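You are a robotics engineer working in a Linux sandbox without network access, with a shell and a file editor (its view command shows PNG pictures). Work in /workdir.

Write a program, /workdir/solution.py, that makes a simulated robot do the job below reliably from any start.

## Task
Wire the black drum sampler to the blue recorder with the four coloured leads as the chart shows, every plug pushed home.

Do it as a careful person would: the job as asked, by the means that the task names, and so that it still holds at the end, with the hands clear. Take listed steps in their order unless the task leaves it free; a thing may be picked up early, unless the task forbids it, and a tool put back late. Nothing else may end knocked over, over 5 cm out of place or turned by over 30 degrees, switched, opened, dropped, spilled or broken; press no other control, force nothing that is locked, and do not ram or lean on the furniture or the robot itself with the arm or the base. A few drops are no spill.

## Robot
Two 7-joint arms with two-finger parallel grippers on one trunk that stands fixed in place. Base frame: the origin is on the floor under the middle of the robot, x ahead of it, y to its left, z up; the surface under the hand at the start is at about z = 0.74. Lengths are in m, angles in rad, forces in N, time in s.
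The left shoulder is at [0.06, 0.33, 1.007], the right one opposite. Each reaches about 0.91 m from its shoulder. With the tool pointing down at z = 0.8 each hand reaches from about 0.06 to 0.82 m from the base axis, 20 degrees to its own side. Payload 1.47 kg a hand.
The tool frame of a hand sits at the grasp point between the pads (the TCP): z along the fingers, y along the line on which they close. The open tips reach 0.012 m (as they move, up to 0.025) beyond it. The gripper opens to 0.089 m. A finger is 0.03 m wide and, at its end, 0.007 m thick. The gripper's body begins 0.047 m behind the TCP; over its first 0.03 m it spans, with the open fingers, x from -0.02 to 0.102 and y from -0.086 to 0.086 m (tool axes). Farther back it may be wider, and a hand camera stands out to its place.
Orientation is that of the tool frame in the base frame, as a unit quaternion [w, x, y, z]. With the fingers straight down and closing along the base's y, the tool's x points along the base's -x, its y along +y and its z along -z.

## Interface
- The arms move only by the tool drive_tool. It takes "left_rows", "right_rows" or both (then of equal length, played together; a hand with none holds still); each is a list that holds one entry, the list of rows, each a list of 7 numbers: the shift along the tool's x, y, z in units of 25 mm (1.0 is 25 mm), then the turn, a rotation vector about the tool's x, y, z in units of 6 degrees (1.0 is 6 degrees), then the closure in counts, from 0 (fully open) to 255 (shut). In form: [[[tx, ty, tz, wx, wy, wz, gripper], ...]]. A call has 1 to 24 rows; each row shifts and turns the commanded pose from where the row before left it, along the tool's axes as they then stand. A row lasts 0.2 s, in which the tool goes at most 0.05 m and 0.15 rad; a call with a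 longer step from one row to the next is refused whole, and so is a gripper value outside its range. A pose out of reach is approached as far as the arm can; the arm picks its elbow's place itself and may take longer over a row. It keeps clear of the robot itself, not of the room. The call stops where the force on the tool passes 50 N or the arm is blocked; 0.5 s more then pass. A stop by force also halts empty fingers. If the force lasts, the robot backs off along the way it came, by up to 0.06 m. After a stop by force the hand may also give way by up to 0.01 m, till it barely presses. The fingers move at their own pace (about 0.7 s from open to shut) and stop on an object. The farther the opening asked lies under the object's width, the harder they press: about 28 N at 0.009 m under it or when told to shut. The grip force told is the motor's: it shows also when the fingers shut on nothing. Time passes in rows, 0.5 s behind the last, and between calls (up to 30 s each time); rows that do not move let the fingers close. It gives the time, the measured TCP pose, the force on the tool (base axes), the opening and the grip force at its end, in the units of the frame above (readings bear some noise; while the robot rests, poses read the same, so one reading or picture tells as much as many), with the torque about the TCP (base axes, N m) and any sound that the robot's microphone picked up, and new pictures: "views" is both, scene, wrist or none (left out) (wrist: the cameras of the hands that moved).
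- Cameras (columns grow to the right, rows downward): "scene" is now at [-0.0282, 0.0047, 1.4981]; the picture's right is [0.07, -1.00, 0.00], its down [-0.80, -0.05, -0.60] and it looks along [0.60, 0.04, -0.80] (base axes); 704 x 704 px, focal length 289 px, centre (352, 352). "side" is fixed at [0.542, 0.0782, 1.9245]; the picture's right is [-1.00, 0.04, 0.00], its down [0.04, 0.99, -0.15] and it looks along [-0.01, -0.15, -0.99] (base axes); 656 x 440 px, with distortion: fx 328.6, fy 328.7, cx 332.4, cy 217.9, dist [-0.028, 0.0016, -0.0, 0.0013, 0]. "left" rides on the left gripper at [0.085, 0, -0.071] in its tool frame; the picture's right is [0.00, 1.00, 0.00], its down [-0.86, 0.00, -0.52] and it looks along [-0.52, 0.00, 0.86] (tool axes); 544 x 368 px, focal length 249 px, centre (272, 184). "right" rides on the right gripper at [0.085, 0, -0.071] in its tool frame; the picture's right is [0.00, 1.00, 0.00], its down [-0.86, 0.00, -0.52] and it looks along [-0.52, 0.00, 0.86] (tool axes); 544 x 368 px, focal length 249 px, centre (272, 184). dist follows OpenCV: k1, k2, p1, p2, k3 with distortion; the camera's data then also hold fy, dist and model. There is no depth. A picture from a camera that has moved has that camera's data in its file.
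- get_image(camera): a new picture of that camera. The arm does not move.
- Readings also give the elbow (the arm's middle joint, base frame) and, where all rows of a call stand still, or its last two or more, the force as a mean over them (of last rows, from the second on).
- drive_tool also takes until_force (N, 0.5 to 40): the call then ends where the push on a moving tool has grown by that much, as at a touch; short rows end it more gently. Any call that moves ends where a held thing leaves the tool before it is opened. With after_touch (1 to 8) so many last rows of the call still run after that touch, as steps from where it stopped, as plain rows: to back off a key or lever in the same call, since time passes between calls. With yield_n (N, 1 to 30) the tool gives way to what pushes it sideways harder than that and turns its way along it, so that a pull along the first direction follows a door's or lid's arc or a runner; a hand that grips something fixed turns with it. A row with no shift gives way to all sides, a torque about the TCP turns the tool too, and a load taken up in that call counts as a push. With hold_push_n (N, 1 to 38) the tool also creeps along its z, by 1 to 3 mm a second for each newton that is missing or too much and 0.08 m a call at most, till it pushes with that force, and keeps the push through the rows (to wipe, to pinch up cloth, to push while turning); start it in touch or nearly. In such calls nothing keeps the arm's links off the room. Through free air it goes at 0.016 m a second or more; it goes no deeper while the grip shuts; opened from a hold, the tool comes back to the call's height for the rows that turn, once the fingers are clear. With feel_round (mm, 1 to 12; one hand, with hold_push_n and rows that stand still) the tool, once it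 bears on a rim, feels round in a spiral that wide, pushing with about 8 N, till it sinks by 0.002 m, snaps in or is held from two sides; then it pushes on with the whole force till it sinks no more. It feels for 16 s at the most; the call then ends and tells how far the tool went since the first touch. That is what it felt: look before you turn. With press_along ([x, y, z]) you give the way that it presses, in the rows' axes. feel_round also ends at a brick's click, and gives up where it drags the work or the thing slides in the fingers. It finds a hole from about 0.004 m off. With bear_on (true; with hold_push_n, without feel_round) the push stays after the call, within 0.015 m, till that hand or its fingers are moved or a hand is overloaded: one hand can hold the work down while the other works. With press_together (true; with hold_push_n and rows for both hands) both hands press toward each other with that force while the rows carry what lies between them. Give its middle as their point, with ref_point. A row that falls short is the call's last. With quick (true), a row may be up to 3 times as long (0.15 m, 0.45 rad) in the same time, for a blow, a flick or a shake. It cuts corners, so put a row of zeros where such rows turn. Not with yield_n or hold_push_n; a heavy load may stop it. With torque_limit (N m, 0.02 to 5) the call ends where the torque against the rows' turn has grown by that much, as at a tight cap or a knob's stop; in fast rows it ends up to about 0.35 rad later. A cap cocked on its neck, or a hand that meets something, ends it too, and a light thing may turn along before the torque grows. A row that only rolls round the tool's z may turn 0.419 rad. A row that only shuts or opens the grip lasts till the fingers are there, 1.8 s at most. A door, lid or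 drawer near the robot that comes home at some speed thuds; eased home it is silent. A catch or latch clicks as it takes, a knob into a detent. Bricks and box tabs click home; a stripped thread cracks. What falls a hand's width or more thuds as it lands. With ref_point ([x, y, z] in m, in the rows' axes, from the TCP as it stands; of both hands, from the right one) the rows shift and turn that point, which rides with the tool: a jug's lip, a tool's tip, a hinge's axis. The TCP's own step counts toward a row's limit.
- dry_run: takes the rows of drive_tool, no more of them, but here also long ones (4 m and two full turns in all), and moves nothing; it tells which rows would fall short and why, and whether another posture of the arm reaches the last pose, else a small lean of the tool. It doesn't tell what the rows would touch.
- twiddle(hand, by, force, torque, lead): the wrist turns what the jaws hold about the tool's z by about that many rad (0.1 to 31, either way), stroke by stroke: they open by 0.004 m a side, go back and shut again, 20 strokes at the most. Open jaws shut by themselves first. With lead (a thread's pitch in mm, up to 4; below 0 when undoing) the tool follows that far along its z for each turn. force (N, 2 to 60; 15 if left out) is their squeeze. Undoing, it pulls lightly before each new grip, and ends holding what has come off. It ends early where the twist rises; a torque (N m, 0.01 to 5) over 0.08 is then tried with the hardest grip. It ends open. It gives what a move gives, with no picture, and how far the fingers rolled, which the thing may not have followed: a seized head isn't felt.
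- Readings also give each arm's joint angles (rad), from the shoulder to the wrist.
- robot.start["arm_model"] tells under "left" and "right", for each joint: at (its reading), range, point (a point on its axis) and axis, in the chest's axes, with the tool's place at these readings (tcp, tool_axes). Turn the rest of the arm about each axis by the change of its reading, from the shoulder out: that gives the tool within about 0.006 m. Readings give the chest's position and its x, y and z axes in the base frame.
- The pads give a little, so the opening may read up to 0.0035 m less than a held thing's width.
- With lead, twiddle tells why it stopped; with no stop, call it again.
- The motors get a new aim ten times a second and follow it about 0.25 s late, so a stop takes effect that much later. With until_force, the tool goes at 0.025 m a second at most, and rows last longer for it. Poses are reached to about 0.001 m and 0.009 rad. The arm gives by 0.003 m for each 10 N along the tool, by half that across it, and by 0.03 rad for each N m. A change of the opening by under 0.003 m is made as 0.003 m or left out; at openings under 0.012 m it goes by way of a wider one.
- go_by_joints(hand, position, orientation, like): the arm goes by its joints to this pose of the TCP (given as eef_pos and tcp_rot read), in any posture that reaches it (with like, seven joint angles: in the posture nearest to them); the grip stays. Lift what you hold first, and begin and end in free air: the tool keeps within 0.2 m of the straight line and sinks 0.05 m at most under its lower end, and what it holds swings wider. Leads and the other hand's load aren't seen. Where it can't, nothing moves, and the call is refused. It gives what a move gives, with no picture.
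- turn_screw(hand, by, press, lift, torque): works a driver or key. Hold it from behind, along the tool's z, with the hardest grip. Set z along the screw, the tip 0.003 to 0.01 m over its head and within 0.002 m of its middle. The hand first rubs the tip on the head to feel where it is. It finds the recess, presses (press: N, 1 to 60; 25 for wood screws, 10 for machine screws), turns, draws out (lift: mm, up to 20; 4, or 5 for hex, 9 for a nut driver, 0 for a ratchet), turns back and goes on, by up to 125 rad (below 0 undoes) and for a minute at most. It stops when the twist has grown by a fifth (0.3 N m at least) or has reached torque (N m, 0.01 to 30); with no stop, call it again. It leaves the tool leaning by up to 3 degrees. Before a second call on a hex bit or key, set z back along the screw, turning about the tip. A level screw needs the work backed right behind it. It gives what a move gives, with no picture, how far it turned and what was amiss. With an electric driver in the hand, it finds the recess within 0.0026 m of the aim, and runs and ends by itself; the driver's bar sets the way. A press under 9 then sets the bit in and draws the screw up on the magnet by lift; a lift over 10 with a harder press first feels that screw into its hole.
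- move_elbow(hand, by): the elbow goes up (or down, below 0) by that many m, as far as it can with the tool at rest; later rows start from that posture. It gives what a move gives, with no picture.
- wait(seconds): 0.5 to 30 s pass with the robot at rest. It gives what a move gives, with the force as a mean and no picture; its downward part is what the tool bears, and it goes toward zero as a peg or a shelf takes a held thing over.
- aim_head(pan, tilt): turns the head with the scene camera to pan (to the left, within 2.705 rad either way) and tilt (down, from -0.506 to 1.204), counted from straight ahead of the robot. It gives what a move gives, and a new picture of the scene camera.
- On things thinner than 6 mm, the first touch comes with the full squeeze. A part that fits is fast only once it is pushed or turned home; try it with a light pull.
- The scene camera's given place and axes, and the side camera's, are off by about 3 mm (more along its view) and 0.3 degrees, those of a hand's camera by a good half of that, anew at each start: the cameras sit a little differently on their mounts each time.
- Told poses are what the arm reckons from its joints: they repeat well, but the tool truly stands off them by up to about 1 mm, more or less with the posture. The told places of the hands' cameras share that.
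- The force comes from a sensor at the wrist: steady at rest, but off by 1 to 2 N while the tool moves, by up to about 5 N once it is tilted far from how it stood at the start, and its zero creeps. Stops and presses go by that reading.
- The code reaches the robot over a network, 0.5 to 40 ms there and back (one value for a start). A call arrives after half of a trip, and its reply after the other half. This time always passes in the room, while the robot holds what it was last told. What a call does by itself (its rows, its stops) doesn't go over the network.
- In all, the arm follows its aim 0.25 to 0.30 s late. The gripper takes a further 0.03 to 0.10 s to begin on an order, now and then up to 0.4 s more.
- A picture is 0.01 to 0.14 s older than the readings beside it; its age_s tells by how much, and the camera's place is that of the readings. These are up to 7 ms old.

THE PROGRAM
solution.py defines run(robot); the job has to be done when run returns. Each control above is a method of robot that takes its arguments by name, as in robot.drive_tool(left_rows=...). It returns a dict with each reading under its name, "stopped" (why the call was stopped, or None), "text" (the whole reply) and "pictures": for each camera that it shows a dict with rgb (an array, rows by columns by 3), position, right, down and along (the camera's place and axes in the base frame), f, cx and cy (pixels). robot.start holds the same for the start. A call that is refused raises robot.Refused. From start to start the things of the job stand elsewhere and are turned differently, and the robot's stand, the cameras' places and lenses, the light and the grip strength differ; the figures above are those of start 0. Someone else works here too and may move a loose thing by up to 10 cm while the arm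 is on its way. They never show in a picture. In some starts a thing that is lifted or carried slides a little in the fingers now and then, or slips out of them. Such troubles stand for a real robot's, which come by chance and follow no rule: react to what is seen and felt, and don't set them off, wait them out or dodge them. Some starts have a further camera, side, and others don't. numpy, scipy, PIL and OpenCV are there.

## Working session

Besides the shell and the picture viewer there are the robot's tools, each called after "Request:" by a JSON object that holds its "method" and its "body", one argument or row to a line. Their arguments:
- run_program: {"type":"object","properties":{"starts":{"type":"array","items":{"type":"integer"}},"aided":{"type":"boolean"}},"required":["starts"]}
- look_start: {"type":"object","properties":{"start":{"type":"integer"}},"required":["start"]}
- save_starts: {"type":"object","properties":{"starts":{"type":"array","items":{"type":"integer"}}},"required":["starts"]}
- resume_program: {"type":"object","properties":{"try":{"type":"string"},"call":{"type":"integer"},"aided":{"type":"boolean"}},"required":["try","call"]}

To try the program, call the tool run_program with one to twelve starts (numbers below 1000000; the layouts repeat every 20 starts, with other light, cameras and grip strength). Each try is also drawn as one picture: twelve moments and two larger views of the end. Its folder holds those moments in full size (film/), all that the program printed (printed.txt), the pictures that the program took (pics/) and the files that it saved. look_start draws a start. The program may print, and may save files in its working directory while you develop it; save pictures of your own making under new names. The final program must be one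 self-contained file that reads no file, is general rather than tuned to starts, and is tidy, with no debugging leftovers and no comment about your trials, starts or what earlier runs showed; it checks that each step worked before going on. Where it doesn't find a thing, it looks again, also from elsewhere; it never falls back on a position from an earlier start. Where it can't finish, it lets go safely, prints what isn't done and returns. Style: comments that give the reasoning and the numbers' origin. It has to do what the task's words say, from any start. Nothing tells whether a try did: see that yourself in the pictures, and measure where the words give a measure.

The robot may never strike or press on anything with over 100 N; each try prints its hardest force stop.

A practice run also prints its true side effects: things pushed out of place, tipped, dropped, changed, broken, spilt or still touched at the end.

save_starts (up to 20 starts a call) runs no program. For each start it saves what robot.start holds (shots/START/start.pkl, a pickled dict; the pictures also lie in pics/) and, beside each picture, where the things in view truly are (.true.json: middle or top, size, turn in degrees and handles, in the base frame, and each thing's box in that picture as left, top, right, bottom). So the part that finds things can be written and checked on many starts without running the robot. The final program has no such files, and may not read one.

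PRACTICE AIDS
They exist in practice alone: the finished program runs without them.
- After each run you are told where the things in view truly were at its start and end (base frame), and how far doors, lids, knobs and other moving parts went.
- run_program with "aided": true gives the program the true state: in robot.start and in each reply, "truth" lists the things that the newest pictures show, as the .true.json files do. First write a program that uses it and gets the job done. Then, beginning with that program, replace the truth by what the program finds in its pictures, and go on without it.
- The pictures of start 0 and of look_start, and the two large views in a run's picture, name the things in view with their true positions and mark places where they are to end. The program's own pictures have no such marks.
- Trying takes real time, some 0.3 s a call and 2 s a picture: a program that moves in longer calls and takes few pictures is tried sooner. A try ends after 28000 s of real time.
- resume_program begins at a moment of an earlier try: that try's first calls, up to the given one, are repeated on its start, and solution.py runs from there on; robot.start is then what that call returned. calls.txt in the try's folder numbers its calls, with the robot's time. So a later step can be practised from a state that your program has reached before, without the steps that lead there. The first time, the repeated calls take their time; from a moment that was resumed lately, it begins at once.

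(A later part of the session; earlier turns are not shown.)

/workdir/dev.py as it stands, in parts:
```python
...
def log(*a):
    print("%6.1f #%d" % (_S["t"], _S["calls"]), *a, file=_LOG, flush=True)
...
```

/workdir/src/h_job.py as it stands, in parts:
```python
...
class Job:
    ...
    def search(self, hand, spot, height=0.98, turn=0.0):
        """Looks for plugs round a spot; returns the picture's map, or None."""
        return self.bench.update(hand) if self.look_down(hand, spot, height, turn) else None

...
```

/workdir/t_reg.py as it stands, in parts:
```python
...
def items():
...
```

```bash
cd /workdir && sed -n 166,218p runs/055_start125/log.txt | cut -c1-130; grep -h "PRESS HOME" -A0 runs/05[15]_*/log.txt runs/045_*/log.txt | wc -l; grep -hE "pushed False|pressed|PRESS HOME" runs/0*/log.txt | cut -c14-80 | awk '{$1=$1};1' | tail -60 | tr '\n' ';'
```

```text
 965.1 #622 red recorder Insertion in 0.045 left at [0.001 0.39 ] 0.39 skew 0 pitch 0 along 0.024 0.0
 967.7 #624   seen-true along 2.3 across 0.7 z 0.0 yaw -1.0 tilt 90 score 1.00
 967.7 #624   clutter 0.0 0.0
 976.9 #629   felt table at 0.6 True
 978.7 #631   gap 0.0136
1013.0 #637    ready true [0.493, -0.124, 0.784] true-model [-2.1 -0.3 -1.5] yaw 0.0 tilt 90 gap 0.0136
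1013.0 #637   aim [-3.1 -1.5  1.6] [-0.   0.2 -2. ]
1013.0 #637   correction -1.1
1018.4 #641       push 1.2 [-0.   0.2 -0.2] [ 499.3 -125.   804.1]
1019.4 #642       push 3.2 [-0.   1.7  1.8] [ 501.1 -125.1  804.2]
1020.4 #643       push 6.1 [-0.   0.9  0.8] [ 502.3 -124.9  804.5]
1021.4 #644       push 9.2 [-0.   2.7  1.8] [ 503.4 -125.   804.6]
1022.4 #645       push 9.7 [-0.   1.   1.3] [ 505.9 -124.8  804.4]
1023.4 #646       push 10.0 [-0.   0.7 -0.1] [ 507.3 -124.8  804.8]
1024.4 #647       push 12.4 [-0.   0.3  0.6] [ 509.  -124.6  804.8]
1025.4 #648       push 15.9 [-0.   2.1  1.5] [ 509.5 -124.7  804.8]
1026.3 #649       push 19.2 [-0.   2.2  1.8] [ 510.  -124.6  804.9]
1027.3 #650       push 24.3 [-0.   4.8  1.8] [ 510.4 -124.6  804.9]
1028.3 #651       push 28.3 [-0.   3.6  1.9] [ 510.5 -124.5  805. ]
1029.3 #652       push 29.3 [-0.   2.2  0.7] [ 511.9 -124.5  804.9]
1030.3 #653       push 32.6 [-0.   2.2  1. ] [ 512.  -124.5  804.9]
1031.3 #654       push 31.6 [-0.   0.2 -0.4] [ 515.6 -124.2  804.7]
1032.3 #655       push 34.1 [-0.   0.2 -0.2] [ 517.3 -124.3  804.5]
1033.3 #656       push 37.3 [-0.   2.1  0.7] [ 518.1 -124.2  804.4]
1034.3 #657       push 40.5 [-0.   2.  -0.4] [ 518.6 -124.3  804.4]
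1035.2 #658       push 44.5 [-0.   3.1  0.7] [ 519.3 -124.5  804.4]
1036.4 #659       push 37.7 [ 0.  -1.4 -1.4] [ 519.3 -124.3  804.3]
1037.6 #660       push 30.5 [ 0.  -5.1 -2. ] [ 519.3 -124.2  804.3]
1038.8 #661       push 24.9 [ 0.  -4.6 -2.4] [ 519.2 -124.2  804.1]
1040.0 #662       push 19.7 [ 0.  -5.  -2.3] [ 519.  -124.2  803.8]
1041.2 #663       push 14.5 [ 0.  -4.  -1.3] [ 518.9 -124.3  803.7]
1042.4 #664       push 9.0 [ 0.  -4.4 -2.5] [ 518.8 -124.5  803.5]
1043.6 #665   pushed False 27.2
1044.9 #666   NUDGE True [-0.1  0.1  0.1] [-1.4 -0.8  0.4]
1054.0 #673   PRESS HOME red recorder 0.008 gap 0.0072
1055.2 #674       push -0.1 [ 0.  -0.1 -0.3] [ 481.6 -125.   803.4]
1056.2 #675       push 5.1 [-0.   2.3  1. ] [ 481.7 -125.3  803.4]
1057.2 #676       push 9.3 [-0.   2.9  1.6] [ 481.7 -125.4  803.6]
1058.2 #677       push 13.3 [-0.   3.4  1.5] [ 481.8 -125.3  803.7]
1059.2 #678       push 16.7 [-0.   1.6  1.4] [ 481.9 -125.2  803.8]
1060.1 #679       push 20.7 [-0.   2.8  0.8] [ 482.1 -125.   804. ]
1061.1 #680       push 24.5 [-0.   3.   1.5] [ 482.2 -125.   804.1]
1062.1 #681       push 25.6 [-0.   1.8  0.4] [ 483.6 -124.6  804.3]
1063.1 #682       push 28.7 [-0.   0.9 -0.1] [ 483.8 -124.9  804.1]
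1064.1 #683       push 33.3 [-0.   2.8  1. ] [ 484.3 -125.2  804.2]
1065.1 #684       push 33.1 [-0.   1.9  1. ] [ 487.3 -125.   804.1]
1066.1 #685       push 33.0 [-0.   0.6  0. ] [ 489.6 -124.7  804.5]
1067.1 #686       push 37.5 [-0.   2.   1.8] [ 490.2 -125.   804.2]
1068.1 #687       push 41.5 [-0.   2.4  1.7] [ 490.4 -125.   804.2]
1069.1 #688       push 44.9 [-0.   2.8  1.4] [ 490.9 -124.8  804.3]
1070.2 #689       push 37.4 [ 0.  -2.1 -1.7] [ 491.  -124.   804.5]
1071.4 #690       push 31.2 [ 0.  -3.1 -1.5] [ 490.9 -124.   804.4]
1072.6 #691       push 25.3 [ 0.  -4.7 -2.9] [ 490.8 -124.   804.3]
7
pressed False 0.03148529529831412;PRESS HOME yellow recorder 0.004 gap 0.014;pressed False 0.017801696237808584;pushed False 31.4;PRESS HOME green recorder 0.006797789486653328 gap 0.0076;pressed -0.004299437195577656;PRESS HOME green recorder 0.0019207564160287766 gap 0.0071;pressed 0.0019000000000001186;PRESS HOME green recorder 0.0021737471783295353 gap 0.0068;pressed 0.0020000000000001076;PRESS HOME green recorder 0.002154887892376646 gap 0.0071;pressed 0.0021000000000000966;PRESS HOME green recorder 0.003043953712622674 gap 0.0076;pressed 0.0008989488217364706;pushed False 33.0;PRESS HOME white sampler 0.008 gap 0.0;pushed False 33.2;PRESS HOME yellow sampler 0.008 gap 0.0;pushed False 30.4;PRESS HOME yellow sampler 0.008 gap 0.0;pushed False 29.5;PRESS HOME yellow sampler 0.008 gap 0.0;pushed False 32.2;PRESS HOME red recorder 0.008 gap 0.0;pushed False 19.7;PRESS HOME green sampler 0.008 gap 0.0088;pressed 0.001600495742032991;pushed False 17.1;PRESS HOME green sampler 0.008 gap 0.0063;pressed 0.009599628962178627;pushed False 16.5;PRESS HOME yellow recorder 0.008 gap 0.0068;pressed 0.011497666910424184;pushed False 11.3;PRESS HOME green sampler 0.008231469743004323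 gap 0.0077;pressed 0.01119969540238857;PRESS HOME green sampler 0.008969245941758353 gap 0.0071;pressed 0.0115001829405924;pushed False 11.1;pushed False 13.1;pushed False 13.9;pushed False 15.1;pushed False 12.6;pushed False 35.7;PRESS HOME red sampler 0.008 gap 0.0067;pressed 0.006799999999999938;pushed False 14.2;pushed False 15.4;pushed False 21.6;PRESS HOME white sampler 0.008 gap 0.0067;pressed 0.012800049381580657;pushed False 32.2;PRESS HOME white sampler 0.008 gap 0.0072;pressed 0.008300864483438843;pushed False 27.2;PRESS HOME red recorder 0.008 gap 0.0072;pressed 0.00310040930749823;pushed False 15.5;PRESS HOME green recorder 0.008 gap 0.0071;pressed 0.006800059999714593;
```

```bash
cd /workdir && cat > tmp/peaks.py <<'E'
import glob,re,collections,numpy as np
rows=[]
for f in sorted(glob.glob('runs/0[2-9]*/log.txt')):
    run=f.split('/')[1]; cur=None; peak=0
    for l in open(f):
        m=re.search(r'#\d+ (\w+) (\w+) Insertion in \S+ (\w+) .* (\S+)$',l)
        if m: cur=m.groups(); peak=0
        m=re.search(r'push (-?[\d.]+) \[',l)
        if m: peak=max(peak,float(m.group(1)))
        m=re.search(r'pushed (True|False) (\S+)',l)
        if m and cur: rows.append((run,*cur,peak,m.group(1),float(m.group(2)))); cur=None
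ok=[r for r in rows if r[6]=='True']
print(len(rows),len(ok),np.percentile([r[5] for r in ok],[5,25,50,75,90,97,100]))
g=collections.defaultdict(list)
for r in ok: g[r[1],r[2],r[3]].append(r[5])
for k,v in sorted(g.items()):
    if len(v)>8: print(k,len(v),np.percentile(v,[10,50,90,100]).round(0))
print([ (r[0],r[1][0],r[2][0],r[3][0],r[5],r[7]) for r in rows if r[6]=='False' and r[5]>36])
for run in ('055_start125','055_start105','055_start145','055_start165'):
    print(run,[(r[1][0]+r[2][0]+r[3][0],round(r[5])) for r in rows if r[0]==run])
by=collections.defaultdict(list)
for r in ok: by[r[0]].append(r[5])
print(sorted(round(np.median(v)) for v in by.values() if len(v)>=7))
E
python3 tmp/peaks.py
```

```text
257 246 [ 9.2   11.5   16.3   20.575 23.7   26.76  32.4  ]
('green', 'recorder', 'left') 31 [11. 16. 26. 28.]
('green', 'sampler', 'left') 32 [ 9. 14. 22. 27.]
('red', 'recorder', 'left') 28 [10. 17. 23. 27.]
('red', 'sampler', 'left') 33 [ 9. 16. 24. 28.]
('white', 'recorder', 'right') 29 [11. 17. 24. 26.]
('white', 'sampler', 'right') 21 [11. 16. 22. 25.]
('yellow', 'recorder', 'right') 34 [ 9. 17. 25. 27.]
('yellow', 'sampler', 'right') 28 [10. 15. 23. 32.]
[('045_start107', 'w', 's', 'r', 43.3, 21.6), ('055_start105', 'w', 's', 'r', 42.4, 32.2), ('055_start125', 'r', 'r', 'l', 44.5, 27.2)]
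055_start125 [('gsl', 9), ('grl', 16), ('yrr', 19), ('ysr', 15), ('wrr', 21), ('rsl', 14), ('rrl', 44), ('wsr', 22)]
055_start105 [('gsl', 9), ('grl', 21), ('yrr', 9), ('ysr', 9), ('wrr', 12), ('wsr', 42), ('rsl', 9), ('rrl', 11)]
055_start145 [('gsl', 9), ('grl', 15), ('yrr', 12), ('ysr', 17), ('wrr', 18), ('wsl', 13), ('rsl', 21), ('rrl', 11)]
055_start165 [('gsl', 22), ('grl', 10), ('yrr', 12), ('ysr', 17), ('wrr', 17), ('wsr', 16), ('rsl', 10), ('rrl', 23)]
[9, 10, 11, 13, 14, 15, 15, 15, 15, 16, 16, 16, 16, 16, 17, 17, 17, 18, 18, 18, 18, 19, 19, 20, 20, 20]
```

```bash
cd /workdir && ls src && wc -l src/* && cat build.sh && ls runs | tail -5
```

```text
a_head.py
b_view.py
c_boxes.py
d_shapes.py
e_plugs.py
e_view_in_hand.py
f_hand.py
g_plan.py
h_job.py
   71 src/a_head.py
   75 src/b_view.py
  184 src/c_boxes.py
   62 src/d_shapes.py
  207 src/e_plugs.py
   65 src/e_view_in_hand.py
  163 src/f_hand.py
  296 src/g_plan.py
  620 src/h_job.py
 1743 total
#!/bin/bash
cd /workdir
if [ "$1" = final ]; then cat src/*.py | grep -vE '^\s*(log|record|check_plug)\(' > solution.py; else cat src/*.py dev.py > solution.py; fi
python3 -c "import ast;ast.parse(open('/workdir/solution.py').read())"
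055_start128
055_start145
055_start165
055_start187
055_start207
```

```bash
cd /workdir && cat src/a_head.py src/f_hand.py
```

```text
"""Wires the drum sampler to the recorder with four leads, as the chart on the table shows.

The head camera finds the recorder; the hand cameras then measure the jacks and read the chart.
Each plug is found on the table, gripped by its barrel, measured in the fingers and pushed into its
jack until it snaps home.  A plug that can't be gripped where it lies is first drawn into the open.
At the end all eight are checked from above, and any in doubt is pressed again.

Lengths are in m, angles in rad, forces in N.  A pose is a pair (position, rotation matrix).
"""
import itertools
from collections import namedtuple

import cv2
import numpy as np
from scipy import ndimage
from scipy.optimize import least_squares
from scipy.spatial import ConvexHull
from scipy.spatial.transform import Rotation

# ---------------------------------------------------------------------------------------------
# Sizes of the things.  The table's height is the task's; the rest was measured in the hand
# cameras' pictures and by touch.
TABLE_Z = 0.74
JACK_Z = TABLE_Z + 0.045        # the jacks' axes
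JACK_PITCH = 0.040
RING_R, HOLE_R = 0.0085, 0.004  # the bright ring round a jack, and the dark disc in it
BOX_WIDTH, BOX_DEPTH, BOX_TOP = 0.170, 0.092, TABLE_Z + 0.082
BOX_SPACING = 0.21              # middle to middle; only used to aim the first look
CHART_WIDTH, CHART_HEIGHT = 0.42, 0.265
CHART_LEAN = 0.45               # backward, from upright
BAR_LENGTH = 0.203              # the chart's coloured bars
# From the middle between the two panels: the table's edges, and the window sill that overhangs its back.
FRONT_EDGE, LEFT_EDGE = 0.25, 0.47
SILL_EDGE, SILL_TOP = 0.30, TABLE_Z + 0.14

# A plug, along its axis from the tail where the cord leaves it: black strain relief, coloured
# barrel, metal pin.
RELIEF_END, BARREL_END, PLUG_LENGTH = 0.013, 0.047, 0.076
PIN_LENGTH = PLUG_LENGTH - BARREL_END
BARREL_MIDDLE = (RELIEF_END + BARREL_END) / 2
BARREL_R, PIN_R, CORD_R = 0.007, 0.0032, 0.002
CORD_LENGTH = 0.42              # from tail to tail
PLUG_Z = TABLE_Z + BARREL_R     # axis of a plug that lies on the table

TIP_Z = 0.0247                  # the nearly shut fingertips beyond the TCP, felt on the table
FINGER_HALF = 0.016             # half a finger's width, and a millimetre
SAFE_Z = BOX_TOP + 0.085        # with the TCP here, the whole gripper passes over the boxes at any lean used

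BOXES = ("sampler", "recorder")
COLOURS = ("red", "yellow", "green", "white")
X, Y, Z = np.eye(3)


def heading(yaw):
    """The level unit vector at this angle from the base's x."""
    return np.array([np.cos(yaw), np.sin(yaw), 0.0])


def bearing(vector):
    return np.arctan2(vector[1], vector[0])


def wrap(angle):
    return (angle + np.pi) % (2 * np.pi) - np.pi


def ramp(value, low, high):
    """0 at low and beyond, 1 at high and beyond, a straight line between."""
    return np.clip((value - low) / (high - low), 0.0, 1.0)


# ---------------------------------------------------------------------------------------------
# A hand

SNAG = 8   # ends a careful move; the force reads up to 2 N off in motion, and more as the tool leans


class Trouble(Exception):
    """A step did not go as planned.  The hand lets go, and the plug is looked for anew."""


class Moved(Exception):
    """From close by, things don't lie as the plan took them to."""


def tool_rotation(yaw, pitch=0.0, roll=0.0):
    """Fingers down, the camera behind them as seen along yaw; pitch leans their tips forward."""
    return Rotation.from_euler("ZXY", [yaw, roll, -pitch]).as_matrix() @ np.diag([-1.0, 1.0, -1.0])


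def steps_between(start, end, shift, turn):
    """Evenly spaced poses (position, rotation) after start, up to end, no farther apart than given."""
    change = Rotation.from_matrix(start[1].T @ end[1]).as_rotvec()
    count = int(max(np.linalg.norm(end[0] - start[0]) / shift, np.linalg.norm(change) / turn)) + 1
    return [(start[0] + (end[0] - start[0]) * part, start[1] @ Rotation.from_rotvec(change * part).as_matrix())
            for part in np.arange(1, count + 1) / count]


def steps_along(path, shift, turn):
    return [pose for start, end in zip(path, path[1:]) for pose in steps_between(start, end, shift, turn)]


def shifted(pose, shift):
    return pose[0] + shift, pose[1]


def clearance(path, gap, solids):
    """The least room between the gripper and the solids on a path of poses."""
    shape = gripper_points(gap)
    points = np.concatenate([position + shape @ rotation.T
                             for position, rotation in path[:1] + steps_along(path, 0.015, 0.15)])
    return min((solid.distance(points) for solid in solids), default=np.inf)


class Hand:
    """One arm with its gripper and camera, and its newest readings."""

    def __init__(self, robot, name):
        self.robot, self.name = robot, name
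        self.side = 1 if name == "left" else -1
        self.shoulder = np.array([0.06, self.side * 0.33, 1.007])
        self.rest = np.array([0.42, self.side * 0.58, 1.05]), tool_rotation(self.side * 0.7)
        self.resting = False
        self.closure = 0
        self.note(robot.start)

    def note(self, reply):
        w, x, y, z = reply[self.name + "_tcp_rot"]
        self.pose = np.array(reply[self.name + "_eef_pos"]), Rotation.from_quat([x, y, z, w]).as_matrix()
        self.gap = reply[self.name + "_finger_gap"]
        self.force = np.array(reply[self.name + "_ft_force"])
        self.stopped = reply["stopped"]

    def rows(self, path, shift, turn):
        poses = [self.pose] + steps_along([self.pose] + path, shift, turn)
        return [[*(a[1].T @ (b[0] - a[0]) / 0.025).tolist(),
                 *(Rotation.from_matrix(a[1].T @ b[1]).as_rotvec(degrees=True) / 6).tolist(), self.closure]
                for a, b in zip(poses, poses[1:])]

    def drive(self, rows, **options):
        """Plays rows till they end or are stopped; tells whether a snap was heard."""
        snapped = self.resting = False
        for first in range(0, len(rows), 24):
            reply = self.robot.drive_tool(**{self.name + "_rows": [rows[first:first + 24]]}, views="none", **options)
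            self.note(reply)
            snapped |= "snap" in reply["text"]
            if self.stopped:
                break
        return snapped

    def move(self, *path, step=0.04, **options):
        """Goes through free air along the poses; anything that stops the hand is trouble."""
        self.drive(self.rows(list(path), step, 3 * step if step > 0.02 else 0.06), **options)
        if self.stopped or np.linalg.norm(self.pose[0] - path[-1][0]) > 0.015:
            raise Trouble(f"the {self.name} hand did not get where it should: {self.stopped or 'out of reach'}")

    def carry(self, pose):
        """Goes to a pose with a plug in the fingers; tells whether it got there.

        A mere jerk may stop the hand.  So a stop counts only if its force lasts, or if it comes three times.
        """
        unloaded = self.force
        for _ in range(3):
            self.drive(self.rows([pose], 0.04, 0.12), until_force=SNAG)
            log("  JERK", self.force) if self.stopped else None
            if not self.stopped or np.linalg.norm(self.force - unloaded) > SNAG / 2:
                break
        return not self.stopped and np.linalg.norm(self.pose[0] - pose[0]) < 0.015

    def settle(self, pose):
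        """Takes out what is left between the reading and a pose that the hand has just gone to."""
        for _ in range(3):
            turn = Rotation.from_matrix(self.pose[1].T @ pose[1]).magnitude()
            if np.linalg.norm(self.pose[0] - pose[0]) > 0.0006 or turn > 0.008:
                self.move(pose)

    def feel(self, shift, force, step):
        """Goes straight on till the push has grown by this force; tells whether a snap was heard."""
        return self.drive(self.rows([shifted(self.pose, shift)], step, 1.0), until_force=force)

    def open_to(self, gap):
        closure = int(round(255 * (1 - gap / 0.089)))
        if closure != self.closure:
            self.closure = closure
            self.drive([[0, 0, 0, 0, 0, 0, closure]])

    def empty(self):
        """Even a cord keeps shut fingers 3 mm apart."""
        return self.gap < 0.0015

    def holds_barrel(self):
        """The pads give less than 1 mm on a barrel; a cord beside it adds 4 mm, and the relief is 6 mm thinner."""
        return abs(self.gap - 2 * BARREL_R) < 0.002

    def may_reach(self, pose):
        """A quick guess from the arm's model: the wrist's axis lies 0.247 behind the TCP and 0.076
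        aside of the fingers' line, and the straight arm ends 0.648 from the shoulder."""
        away = pose[0] - self.shoulder
        along = away @ pose[1][:, 2]
        wrist = np.hypot(along - 0.247, np.sqrt(away @ away - along ** 2) - 0.076)
        # The last joint's limit leaves little turn toward the other arm, and much away from it.
        outward = self.side * wrap(np.arctan2(-pose[1][0, 1], pose[1][1, 1]) - bearing(away))
        return 0.2 < wrist < 0.635 and -0.6 < outward < 2.9

    def reaches(self, path):
        try:
            reply = self.robot.dry_run(**{self.name + "_rows": [self.rows(path, 1.0, 1.6)]})
        except self.robot.Refused:
            return False
        return "every row is in reach" in reply["text"]

    def look(self):
        return View(self.robot.get_image(camera=self.name)["pictures"][self.name])

    def fingers(self):
        return finger_solids(*self.pose, self.gap)

    def go_to_rest(self):
        """Up, back and out to its own side, in a posture (elbow out) that is far from all joints' limits."""
        if self.resting:
            return
        x, y, z = self.pose[0]
        raised = np.array([x, y, max(z, SAFE_Z)]), self.pose[1]
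        # A move by joints may stray by 0.2, so it only begins high up and well in front of the chart.
        self.drive(self.rows([raised, (np.array([min(x, 0.45), y, self.rest[0][2]]), self.pose[1])], 0.04, 0.12))
        x, y, z, w = Rotation.from_matrix(self.rest[1]).as_quat().tolist()
        try:
            self.note(self.robot.go_by_joints(hand=self.name, position=self.rest[0].tolist(), orientation=[w, x, y, z],
                                              like=[-1.98, 0.98, 2.02, 1.88, -0.87, 1.74, -2.34]))
        except self.robot.Refused:
            self.drive(self.rows([self.rest], 0.04, 0.12))
        self.resting = True
```

```bash
cd /workdir && sed -n 1,330p src/h_job.py
```

```text
# ---------------------------------------------------------------------------------------------
# The job

MOST_PUSH = 42       # one more step then reaches the 45 N that a push fit may need; the robot stops at 50 N
BY_TOUCH = 3         # after so many setbacks with a lead, a doubtful picture no longer holds the hand back
MOST_SETBACKS = 24   # for one lead; after each third of them, the other leads get their turn


class Job:
    def __init__(self, robot):
        self.robot = robot
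        self.hands = [Hand(robot, "left"), Hand(robot, "right")]
        self.bench = Bench(self.hands)
        self.setbacks = dict.fromkeys(COLOURS, 0)
        self.last_seen = {}      # by colour: where to begin looking for a plug
        self.tries = 0           # at gripping, since a plug was last carried
        self.bumps = 0           # of a pin against the panel, since a plug last went in
        self.failed = []         # plans whose grip went wrong
        self.missed = []         # plugs that didn't show from close by
        self.seated = {}         # by (colour, box): the hand that put the plug in, and its pose for a plug at home

    # -- moving about

    def use(self, hand):
        """Only one hand is over the table at a time."""
        for other in self.hands:
            if other is not hand:
                other.go_to_rest()

    def travel(self, hand, pose):
        self.use(hand)
        hand.move(*self.bench.route(hand.pose, pose))

    def can_go(self, hand, *path):
        """Whether a hand reaches these poses; if not from its present posture, then from its rest."""
        self.use(hand)
        while not hand.reaches(self.bench.route(hand.pose, path[0]) + list(path[1:])):
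            if hand.resting:
                return False
            hand.go_to_rest()
        return True

    def visit(self, hand, pose):
        """Goes to a pose to look from; False if the hand can't."""
        if not self.can_go(hand, pose):
            return False
        try:
            self.travel(hand, pose)
        except Trouble:
            return False
        return True

    def look_down(self, hand, spot, height, turn=0.0):
        """Brings a hand over a spot.  Its picture then shows about 0.1 before and behind it, clear of the fingers."""
        spot = np.array([*spot[:2], height])
        yaw = hand.side * (max(hand.side * bearing(spot - hand.shoulder), 0) + turn)
        # Where the hand can't get over the spot, it looks at it from farther back.
        for pitch, back in ((-0.15, 0.0), (0.15, 0.08), (0.35, 0.16)):
            pose = spot - back * heading(yaw), tool_rotation(yaw, pitch)
            roomy = clearance([pose], LOOK_GAP, self.bench.solids) > 0.03
            if roomy and hand.may_reach(pose) and self.visit(hand, pose):
                hand.open_to(LOOK_GAP)
                return True
        return False

    # -- the boxes and the chart

    def locate_boxes(self):
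        for pan, tilt in ((0.0, 0.85), (-0.4, 0.85), (0.4, 0.85), (0.0, 0.6), (0.0, 1.1)):
            recorder = find_recorder(View(self.robot.aim_head(pan=pan, tilt=tilt)["pictures"]["scene"]))
            if recorder is not None:
                return recorder + BOX_SPACING / 2 * Y
        raise Trouble("the recorder was not found")

    def measure_panels(self, hand):
        """Fits both panels to two or more of this hand's pictures; returns the writing on them."""
        bench = self.bench
        sightings = {box: [] for box in BOXES}
        places = (0.09, 0.07, 0.115), (0.09, -0.07, 0.115), (0.12, 0.11, 0.13), (0.12, -0.11, 0.13), (0.07, 0.0, 0.10)
        for back, aside, up in places:
            if all(sightings.values()) and len({view for seen in sightings.values() for view, _ in seen}) >= 2:
                break
            if self.visit(hand, (bench.middle + (-back, hand.side * aside, up), tool_rotation(0, 0.35))):
                view = hand.look()
                for box, pixels in find_jack_rows(view, bench.middle).items():
                    sightings[box].append((view, pixels))
        if not all(sightings.values()):
            raise Trouble("the jacks were not found")
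        panels = bench.panels[hand] = {box: fit_panel(seen) for box, seen in sightings.items()}
        bench.middle = np.mean([panel.middle for panel in panels.values()], axis=0)
        return {box: panel_labels(min((view for view, _ in sightings[box]),
                                      key=lambda view: abs(view.position[1] - panel.middle[1])), panel)
                for box, panel in panels.items()}

    def survey(self):
        bench = self.bench
        for hand in self.hands:
            hand.go_to_rest()
        bench.middle = self.locate_boxes()
        writings = [self.measure_panels(hand) for hand in self.hands[::-1]]
        # The chart stands behind the sampler; the hand looks over the box's top.
        places = (0.10, 0.0, 0.295, 0.75), (0.07, -0.05, 0.25, 0.85), (0.14, 0.05, 0.25, 0.9), (0.14, -0.1, 0.3, 0.75)
        for hand, (back, aside, up, pitch) in itertools.product(self.hands, places):
            sampler = bench.panels[hand]["sampler"]
            if not self.visit(hand, (sampler.middle + (-back, aside, up), tool_rotation(0, pitch))):
                continue
            view = hand.look()
            for labels in writings[::-1]:
                chart = read_chart(view, sampler.middle + (0.215, 0, 0.12), labels)
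                if chart:
                    bench.wiring, bars = chart
                    bench.solids = [*map(box_solid, bench.panels[hand].values()), chart_solid(bars, sampler.yaw)]
                    bench.sill = block(bench.middle * (1, 1, 0), 0.0, (SILL_EDGE, 1), (-1, 1), (TABLE_Z, SILL_TOP))
                    return
        raise Trouble("the chart could not be read")

    # -- finding plugs

    def search(self, hand, spot, height=0.98, turn=0.0):
        """Looks for plugs round a spot; returns the picture's map, or None."""
        return self.bench.update(hand) if self.look_down(hand, spot, height, turn) else None

    def look_for(self, colour):
        """Looks round till a lead's loose plugs are known, the second time from lower down and askew."""
        bench = self.bench
        likely = self.last_seen.get(colour, bench.middle)
        looks = [(bench.nearer_first(likely)[0], likely)] if colour in self.last_seen else []
        for hand in bench.nearer_first(likely):
            spots = [bench.middle + (x, hand.side * y, 0)
                     for x, y in ((-0.14, 0.17), (-0.10, 0.38), (0.05, 0.27), (0.15, 0.38), (-0.14, 0.0))]
            looks += [(hand, spot) for spot in sorted(spots, key=lambda spot: np.linalg.norm(spot - likely))]
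        for count, ((height, turn), (hand, spot)) in enumerate(itertools.product(((0.98, 0.0), (0.92, 0.7)), looks)):
            # After three looks one plug will do: its hidden mate may well come out when it is moved.
            if len(bench.known(colour)) >= (len(bench.open_boxes(colour)) if count < 3 else 1):
                break
            self.search(hand, spot, height, turn)

    def find(self, colour):
        """The loose plugs of a lead.  One that is buried, or hangs over the table's edge, is only guessed at."""
        bench = self.bench
        self.look_for(colour)
        if bench.known(colour):
            return bench.known(colour)
        self.setbacks[colour] += 2
        hanger = bench.hanger(colour)
        table = self.search(bench.nearer_first(hanger)[0], np.array([bench.middle[0] - 0.13, hanger[1], PLUG_Z]))
        if table is None:
            raise Trouble("no plug was found")
        return [Plug(colour, hanger - 0.15 * X, np.pi, table)]

    def find_anew(self):
        """A lead drags along any other whose loop lies round it.  Found now, that one comes next, before
        more cords hang over it or sweep it off the table."""
        self.bench.loose = []
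        for colour in COLOURS:
            self.look_for(colour)

    def look_closely(self, plan):
        """Goes over a planned grip and looks again: things get moved, and cords drag each other along.

        Returns the point to grip and the tool's pose for it.
        """
        bench, grip, colour = self.bench, plan.grip, plan.plug.colour
        self.travel(grip.hand, shifted(plan.path[0], HOVER * Z))
        grip.hand.open_to(LOOK_GAP)
        table = bench.update(grip.hand)
        self.last_seen[colour] = plan.plug.middle
        bench.loose = [p for p in bench.loose if p is not plan.plug]
        if grip.radius == CORD_R:
            point, yaw, others = table.cord_near(colour, plan.point, plan.yaw, 0.014)[0], plan.yaw, []
        else:
            plug = next((p for p in bench.loose if p.table is table and p.colour == colour
                         and np.linalg.norm(p.middle - plan.plug.middle) < 0.02
                         and abs(wrap(p.yaw - plan.yaw)) < 0.25), None)
            if plug is None:
                # Glare may hide a plug from this one place.  Found there anew from elsewhere, it is there.
                again = any(np.linalg.norm(plan.plug.middle - p.middle) < 0.008 for p in self.missed)
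                self.missed.append(plan.plug)
                if not again or plan.plug.score < 0.6:
                    raise Moved
                plug = plan.plug
            check_plug(plug)
            point, yaw, others = plug.at(PIN_AT if grip.radius == PIN_R else GRIP_AT), plug.yaw, bench.other_plugs(plug)
        # Less room is asked than in planning, so that a millimetre doesn't upset the plan.
        if point is None or not bench.fits(grip, [grip.pose(point, yaw)], others, 0.002, -0.004):
            raise Moved
        planned = bench.clutter(grip, colour, plan.plug.table, plan.point, plan.yaw)
        found = bench.clutter(grip, colour, table, point, yaw)
        log("  clutter", round(planned, 3), round(found, 3))
        if planned <= CLEAR < found - 0.02 and self.setbacks[colour] < BY_TOUCH:
            self.failed.append(plan)
            raise Moved
        # From here on, both plugs of the lead get moved.
        bench.loose = [p for p in bench.loose if p.colour != colour]
        return point, grip.pose(point, yaw)

    # -- gripping

    def pinch(self, grip, pose, highest):
        """Comes down round something, feels for the table and shuts the fingers just over it.

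        They may come to stand this high at most.  Returns how high they stood.
        """
        hand = grip.hand
        hand.open_to(grip.gap)
        hand.move(shifted(pose, HOVER * Z), step=0.02)
        hand.move(shifted(pose, 0.021 * Z), step=0.02, until_force=SNAG)
        hand.settle(shifted(pose, 0.021 * Z))
        hand.feel(-0.016 * Z, 3, 0.004)
        if not hand.stopped:
            hand.feel(-0.012 * Z, 2.5, 0.0008)
        felt = hand.pose[0][2] - pose[0][2]
        log("  felt table at", round(felt * 1000, 1), bool(hand.stopped))
        if not hand.stopped or felt > highest:
            raise Trouble("the fingers did not get down to the table")
        hand.move(shifted(hand.pose, grip.radius / 7 * Z))
        hand.open_to(0.0)
        return felt

    def let_go(self, hand):
        """Opens no more than it must, and rises.

        A loop of cord may cling to a finger.  It then holds the hand back, or shows when the fingers are
        shut.  It is lowered again, and the finger backs out of it, toward the cords before the boxes.
        """
        low = hand.pose[0][2]
        if hand.closure == 255:
            hand.open_to(max(hand.gap + 0.01, 0.024))
        for gap in (0.05, 0.01, 0.07, 0.024):
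            if hand.pose[0][2] < SAFE_Z:
                hand.feel((SAFE_Z + 0.002 - hand.pose[0][2]) * Z, SNAG, 0.01)
            if hand.pose[0][2] >= SAFE_Z:
                hand.open_to(0.0)
                if hand.empty():
                    break
                log("  CLING", hand.gap)
                hand.feel((low + 0.02 - hand.pose[0][2]) * Z, 3, 0.01)
                hand.open_to(0.024)
            hand.feel((-0.02, np.clip(self.bench.middle[1] - hand.pose[0][1], -0.03, 0.03), -0.02), 5, 0.01)
            hand.open_to(gap)

    def put_back(self, hand, trail):
        """Lays a held plug down where it was taken from, going back the way it came."""
        for pose in trail[::-1]:
            if hand.empty() or not hand.carry(pose):
                break
        if not hand.empty():
            hand.feel((trail[0][0][2] - 0.002 - hand.pose[0][2]) * Z, 3, 0.004)

    # -- drawing a plug into the open

    def draw_out(self, plan):
        hand = plan.grip.hand
        _, pose = self.look_closely(plan)
        self.failed.append(plan)
        # For this it will do if a finger stands on another cord.
        self.pinch(plan.grip, pose, 0.007)
        log("  draw gap", hand.gap)
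        if hand.empty():
            raise Trouble("the fingers shut on nothing")
        offset = hand.pose[0] - plan.path[0][0]
        # Under 5 N no plug comes out of its jack.  One that stays caught in another cord is worth some risk of that.
        pull = 5 if self.setbacks[plan.plug.colour] < MOST_SETBACKS / 3 else 10
        hand.drive(hand.rows([shifted(pose, offset) for pose in plan.path[1:-2]], 0.02, 0.1), until_force=pull)
        log("  drawn", bool(hand.stopped), hand.gap, "expect", plan.end[:2] - self.bench.middle[:2])
        if not hand.stopped:
            self.failed.clear()
            self.last_seen[plan.plug.colour] = plan.end
        hand.feel((pose[0][2] + 0.004 - hand.pose[0][2]) * Z, 3, 0.004)
        self.let_go(hand)

    # -- putting a plug in

    def aim(self, hand, hold, colour, jack, yaw):
        """Checks in a picture how the plug sits in the fingers, and sets its pin before the ring."""
        view, (tail, forward), aside = hand.look(), hold.plug(hand.pose), hand.pose[1][:, 1]
        seen = measure_plug(view, tail, forward, aside, colour)
        ring = ring_over_pin(view, jack, yaw)
        record(hand, "ready", hold, colour, view)
        log("  aim", None if seen is None else (np.array(seen) * 1000).round(1), None if ring is None else ((ring - jack) * 1000).round(1))
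        # A plug that has sunk in the fingers with its pin up looks only a little longer, but far back.
        if seen is None or abs(seen[1]) > 0.012 or seen[1] - seen[0] > 0.0075:
            # If fresh grips look no better, the light is to blame: touch and the snap have to do.
            if self.setbacks[colour] >= BY_TOUCH:
                return
            raise Trouble("the plug doesn't sit straight in the fingers")
        slide, stretch, offset = seen
        position, rotation = hand.pose
        if ring is not None:
            # Plug and ring lie in one picture, so the camera's error drops out of their distance.
            error = (ring - tail - PLUG_LENGTH * forward) @ aside - offset
            log("  correction", round(error * 1000, 1))
            position = position + np.clip(error, -0.004, 0.004) * aside
        # The camera's own error makes up to 3 mm of slide and 4.5 mm of stretch, and a plug that sits high
        # or low shows more slide than stretch.  The rest is a tilt: seen at 45 degrees, a plug looks
        # shorter by the height that its barrel's front lies under its tail.  After a pin has missed its
        # jack, every other try takes even a small stretch for a tilt.
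        if abs(stretch) > max(0.0045, abs(slide)) or self.bumps % 2:
            # Leaning back farther than this, the fingers would meet the box's top edge.
            tilt = max(-stretch / BARREL_END, -0.14 - hold.pitch)
            log("  LEVEL", round(np.degrees(tilt), 1))
            levelled = rotation @ Rotation.from_rotvec(-tilt * Y).as_matrix()
            position, rotation = position + (rotation - levelled) @ hold.point, levelled
            hold.pitch += tilt
        hold.point += (slide - np.clip(slide, -0.003, 0.003)) * forward @ hand.pose[1]
        hand.settle((position, rotation))

    def press(self, hand, way, done, unloaded):
        """Pushes in short steps till the plug snaps home; or else, at the most push or when done(push)
        says so, eases off again.  Tells whether it snapped.

        The arm bends under the push and would wedge the pin, so each step also gives way to the
        load across the jack, at about the arm's own 3 N a millimetre.
        """
        def push():
            return (unloaded - hand.force) @ way

        def step(length):
            across = hand.force - unloaded + push() * way
            log("      push %.1f" % push(), across.round(1), (hand.pose[0] * 1000).round(1))
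            return hand.drive(hand.rows([shifted(hand.pose, length * way + across / 3000)], 0.002, 1))

        for _ in range(25):
            if push() > MOST_PUSH or done(push()):
                break
            if step(0.003):
                # On till the barrel bears on the panel; at that stop the hand gives way by itself.
                hand.feel(0.012 * way, 6, 0.0015)
                return True
        for _ in range(10):
```

```bash
cd /workdir && sed -n 330,620p src/h_job.py
```

```text
        for _ in range(10):
            if push() > 4:
                step(-0.004)
        return False

    def push_in(self, hand, hold, jack, yaw):
        """Pushes the held plug into its jack; tells whether it snapped home."""
        way, ready, unloaded = heading(yaw), hand.pose, hand.force

        def depth():
            tail, forward = hold.plug(hand.pose)
            return (tail + PLUG_LENGTH * forward - jack) @ way

        def done(push):
            # The depth is good to 4 mm, and the first 17 mm of a jack take under 8 N.  At 6 mm past
            # home the fingers have slid along the barrel and are about to meet the panel.
            return (push > 12 and depth() < 0.012) or depth() > PIN_LENGTH + 0.006

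        hand.feel((READY + 0.012) * way, 5, 0.002)
        snapped = self.press(hand, way, done, unloaded)
        if not snapped and depth() < 0.012:
            log("  FEEL ROUND", round(depth() * 1000, 1))
            snapped = hand.drive([[0, 0, 0, 0, 0, 0, hand.closure]] * 4, hold_push_n=10, feel_round=4,
                                 press_along=(hand.pose[1].T @ way).tolist())
            log("  sunk to", round(depth() * 1000, 1))
            # A pin that has found the hole runs through the easy part at once.  If the hand has gone
            # less far, the plug has only turned in the fingers, and a hard push would lever it out.
            if not snapped and depth() > 0.016:
                snapped = self.press(hand, way, done, unloaded)
        log("  pushed", snapped, round(depth() * 1000, 1))
        if not snapped and (depth() < 0.016 or not self.held_in_jack(hand, way)):
            # A pin that holds the hand back with more than the easy part's 8 N is in after all.
            hand.drive(hand.rows([ready], 0.005, 0.06), until_force=20)
            log("  back to", round(depth() * 1000, 1), bool(hand.stopped))
            if depth() < 0.004:
                self.bumps += 1
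                raise Trouble("the pin did not find the jack")
        self.bumps = 0
        return snapped

    def held_in_jack(self, hand, way):
        """A pin that is in resists a nudge to the side."""
        start = hand.pose
        hand.feel(0.005 * np.cross(Z, way), 4, 0.001)
        held = bool(hand.stopped)
        log("  NUDGE", held, (hand.pose[0] - start[0]) * 1000, hand.force)
        hand.move(start)
        return held

    def withdraw(self, hand):
        """Leaves a plug in its jack: opens less than the jacks' pitch allows, and backs away."""
        hand.open_to(0.024)
        hand.move(shifted(hand.pose, -0.035 * hand.pose[1][:, 2]), step=0.02)

    def put_in(self, plan):
        bench, hand, colour = self.bench, plan.grip.hand, plan.plug.colour
        point, pose = self.look_closely(plan)
        self.failed.append(plan)
        # The arm's reckoning is good to 1 mm; a cord under a finger makes 4 mm.
        felt = self.pinch(plan.grip, pose, 0.0025)
        log("  gap", hand.gap)
        if not hand.holds_barrel():
            raise Trouble("the fingers did not shut on the barrel alone")
        self.tries, self.failed, self.missed = 0, [], []
        hold = Hold(plan.grip.pitch, hand.pose, np.array([*point[:2], PLUG_Z + felt]))
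        jack, yaw = bench.jack(hand, colour, plan.box)
        trail = [hand.pose]
        try:
            for pose in bench.carry_path(hand, hand.pose, hold, colour, plan.box, plan.roll):
                if not hand.carry(pose):
                    raise Trouble("the lead is caught, or its way out of reach")
                trail.append(pose)
                if not hand.holds_barrel():
                    raise Trouble("the plug has slipped")
            hand.settle(trail[-1])
            self.aim(hand, hold, colour, jack, yaw)
            ready = hand.pose
            snapped = self.push_in(hand, hold, jack, yaw)
        except Trouble:
            if hand.empty():
                self.last_seen[colour] = hand.pose[0]
            self.put_back(hand, trail)
            raise
        bench.home.add((colour, plan.box))
        # The cord draws the other plug back with it, about as far as the panels.
        self.last_seen[colour] = np.array([min(point[0], bench.middle[0]), point[1], PLUG_Z])
        self.seated[colour, plan.box] = hand, shifted(ready, (READY + PIN_LENGTH) * heading(yaw))
        self.withdraw(hand)
        if not snapped:
            self.press_home(colour, plan.box, 0.008)

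    # -- making sure

    def press_home(self, colour, box, out):
        """Presses a plug that stands out by about so much.  The fingers shut on its relief and bear on
        the barrel's shoulder, so nothing rests on their friction."""
        bench, (hand, home) = self.bench, self.seated[colour, box]
        way = heading(bench.jack(hand, colour, box)[1])
        behind = GRIP_AT - RELIEF_END + FINGER_HALF
        pose = shifted(home, -(behind + out + 0.003) * way)
        above = shifted(pose, -0.04 * pose[1][:, 2])
        self.travel(hand, above)
        hand.open_to(0.024)
        hand.settle(above)
        hand.move(pose, until_force=5)
        hand.open_to(0.0)
        for _ in range(2):
            if hand.holds_barrel():
                hand.open_to(0.024)
                hand.move(shifted(hand.pose, -0.012 * way), step=0.005)
                hand.open_to(0.0)
        log("  PRESS HOME", colour, box, out, "gap", hand.gap)
        if hand.empty():
            bench.home.remove((colour, box))
            self.last_seen[colour] = pose[0]
            raise Trouble("the plug has come out of its jack")

        def short():
            return (home[0] - hand.pose[0]) @ way - behind

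        # The fingers' place at home is known to 5 mm; farther on they would be riding up the barrel.
        unloaded = hand.force
        hand.feel((short() + 0.006) * way, 5, 0.002)
        stuck = not self.press(hand, way, lambda _: short() < -0.006, unloaded) and short() > 0.006
        log("  pressed", short())
        self.withdraw(hand)
        if stuck:
            raise Trouble("the plug would not go home")

    def doubtful(self, hand, box):
        """The plugs of a box that aren't seen to be home, with how far they seem to stand out."""
        bench = self.bench
        unsure = {colour: 0.004 for colour in COLOURS if (colour, box) in bench.home}
        colours = list(unsure)
        for height, turn in ((0.93, 0.0), (0.95, 0.4)):
            if not unsure or not self.look_down(hand, bench.panels[hand][box].middle, height, turn):
                continue
            view, out = hand.look(), {}
            for colour in colours:
                jack, yaw = bench.jack(hand, colour, box)
                way = heading(yaw)
                seen = measure_plug(view, jack - BARREL_END * way, way, np.cross(Z, way), colour)
                if seen is not None:
                    # Of the two edges that are measured, the one that looks worse.
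                    out[colour] = abs(seen[1]) / 2 - seen[0]
            # The camera's error, up to 3 mm, is the same for all plugs in the picture.
            bias = np.clip(np.quantile(list(out.values()) or [0], 0.34, method="lower"), -0.003, 0.003)
            log("inspect", box, {c[0]: round(float(v) * 1000, 1) for c, v in out.items()})
            unsure.update({colour: out[colour] - bias for colour in unsure if colour in out})
            # Plugs that are home differ by up to 2 mm in this measure.
            unsure = {colour: far for colour, far in unsure.items() if far > 0.0022}
        return unsure

    # -- the order of things

    def next_plugs(self, colour):
        """The lead's loose plugs, the one to be handled first in front; and the box for it.

        The inner plug goes first, to the nearer box.  The other one then stays out on the open
        table, away from the cords that hang before the boxes.  But a plug that its cord could pull
        over the table's edge doesn't wait, and one that lies among hanging cords does.
        """
        bench = self.bench
        plugs, boxes = self.find(colour), bench.open_boxes(colour)
        side = np.sign(np.mean([p.middle[1] for p in plugs]) - bench.middle[1])
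        plugs.sort(key=lambda p: (min(bench.edge_room(p.at(-0.08)), 0.0), bench.among_cords(colour, p.middle),
                                  side * p.middle[1]), reverse=self.tries % 6 >= 3)
        return plugs, boxes[0] if side > 0 else boxes[-1]

    def untried(self, plan):
        return not any(type(plan) is type(other) and np.linalg.norm(plan.point - other.point) < 0.012
                       for other in self.failed)

    def choose(self, plugs, box):
        """The best plan that hasn't failed already and is in reach; or None."""
        bench = self.bench
        kinds = [[(bench.insertions, CLEAR), (bench.draws, CLEAR)], [(bench.draws, 1)]]
        # Hauling is for when a second look has shown nothing better.
        if self.setbacks[plugs[0].colour] >= 1:
            kinds += [[(bench.hauls, CLEAR)], [(bench.hauls, 1)], [(bench.insertions, 1)]]
        # What still looks like clutter after four tries may be only glare.
        if self.tries % 5 == 4:
            kinds[0].insert(1, (bench.insertions, 1))
        # A plug that isn't seen can only be moved by its cord.
        if not plugs[0].score:
            kinds = [[(bench.hoists, CLEAR), (bench.hauls, CLEAR), (bench.hoists, 1), (bench.hauls, 1)]]
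        ways = [(plug, plans, clutter) for kind in kinds for plug in plugs for plans, clutter in kind]
        for plug, plans, clutter in ways:
            for plan in itertools.islice(filter(self.untried, plans(plug, box, clutter)), 20):
                if self.can_go(plan.grip.hand, shifted(plan.path[0], HOVER * Z), *plan.path):
                    log(plug.colour, box, type(plan).__name__, plans.__name__[:2], clutter, plan.grip.hand.name, "at", plug.middle[:2] - bench.middle[:2], round(plug.yaw, 2), "skew", round(plan.grip.skew, 2), "pitch", plan.grip.pitch, "along %.3f" % ((plan.point - plug.at(0)) @ heading(plug.yaw)), getattr(plan, "roll", ""))
                    return plan
                log("  dry run fails")
        return None

    def work_on(self, colour):
        """One step with a lead: puts a plug in, or draws it to where that can be done."""
        plugs, box = self.next_plugs(colour)
        plan = self.choose(plugs, box)
        self.tries += plan is not None
        if isinstance(plan, Insertion):
            self.put_in(plan)
            plan.grip.hand.go_to_rest()
        elif plan:
            self.setbacks[colour] += 0.4
            self.draw_out(plan)
        else:
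            # Fingers or a box may have hidden its cord: another look, each time from another side.
            plug = plugs[0]
            self.bench.loose = [p for p in self.bench.loose if p is not plug]
            self.last_seen[colour], self.failed = plug.middle, []
            turn = 0.6 * (int(self.setbacks[colour]) % 3)
            self.search(self.bench.nearer_first(plug.middle)[0], plug.at(-0.04), 0.95, turn)
            raise Trouble("no way was found to take the plug")

    def next_lead(self):
        """A half-done lead first, lest its plug be buried; then from the front and the inside, so that
        no lead is drawn through another."""
        bench = self.bench

        def rank(colour):
            places = [plug.middle for plug in bench.known(colour)] or [self.last_seen.get(colour, (np.inf, 0))]
            return (self.setbacks[colour] // (MOST_SETBACKS / 3), len(bench.open_boxes(colour)),
                    np.mean([place[0] + abs(place[1] - bench.middle[1]) for place in places]))

        unfinished = [c for c in COLOURS if bench.open_boxes(c) and self.setbacks[c] < MOST_SETBACKS]
        return min(unfinished, key=rank, default=None)

    def recover(self):
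        for hand in self.hands:
            if not hand.resting:
                self.let_go(hand)
                hand.go_to_rest()

    def wire(self):
        while colour := self.next_lead():
            try:
                self.work_on(colour)
                if not self.bench.open_boxes(colour):
                    self.find_anew()
            except Moved:
                log("  moved")
                self.setbacks[colour] += 0.3
            except (Trouble, self.robot.Refused) as trouble:
                print(f"{colour} lead: {trouble}; trying again")
                log("TROUBLE", colour, trouble)
                self.setbacks[colour] += 1
                self.recover()

    def make_sure(self):
        """A tug on a cord may have drawn a plug out again, so those that aren't seen to be home get
        pressed.  Returns the plugs for which that failed."""
        failed = []
        for hand, box in zip(self.hands, BOXES):
            for colour, out in self.doubtful(hand, box).items():
                try:
                    self.press_home(colour, box, out)
                except Trouble as trouble:
                    print(f"{colour} plug at the {box}: {trouble}")
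                    log("TROUBLE", colour, box, trouble)
                    failed.append((colour, box))
                    self.recover()
        return failed

    def run(self):
        bench, unsure = self.bench, []
        try:
            self.survey()
            for hand, x in itertools.product(self.hands, (-0.07, 0.13)):
                self.search(hand, bench.middle + (x, hand.side * 0.33, 0))
            self.last_seen = {plug.colour: plug.middle for plug in bench.loose}
            log("known", [len(bench.known(c)) for c in COLOURS])
            for _ in range(3):
                self.wire()
                unsure = self.make_sure()
                if not unsure:
                    break
        except (Trouble, self.robot.Refused) as trouble:
            print(trouble)
            self.recover()
        for hand in self.hands:
            hand.go_to_rest()
        for colour, box in itertools.product(COLOURS, BOXES):
            if (colour, box) not in bench.home:
                print(f"Not done: the {colour} lead is not in the {box}.")
            elif (colour, box) in unsure:
                print(f"Not sure: the {colour} plug may not be home in the {box}.")


def run(robot):
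    Job(robot).run()
```

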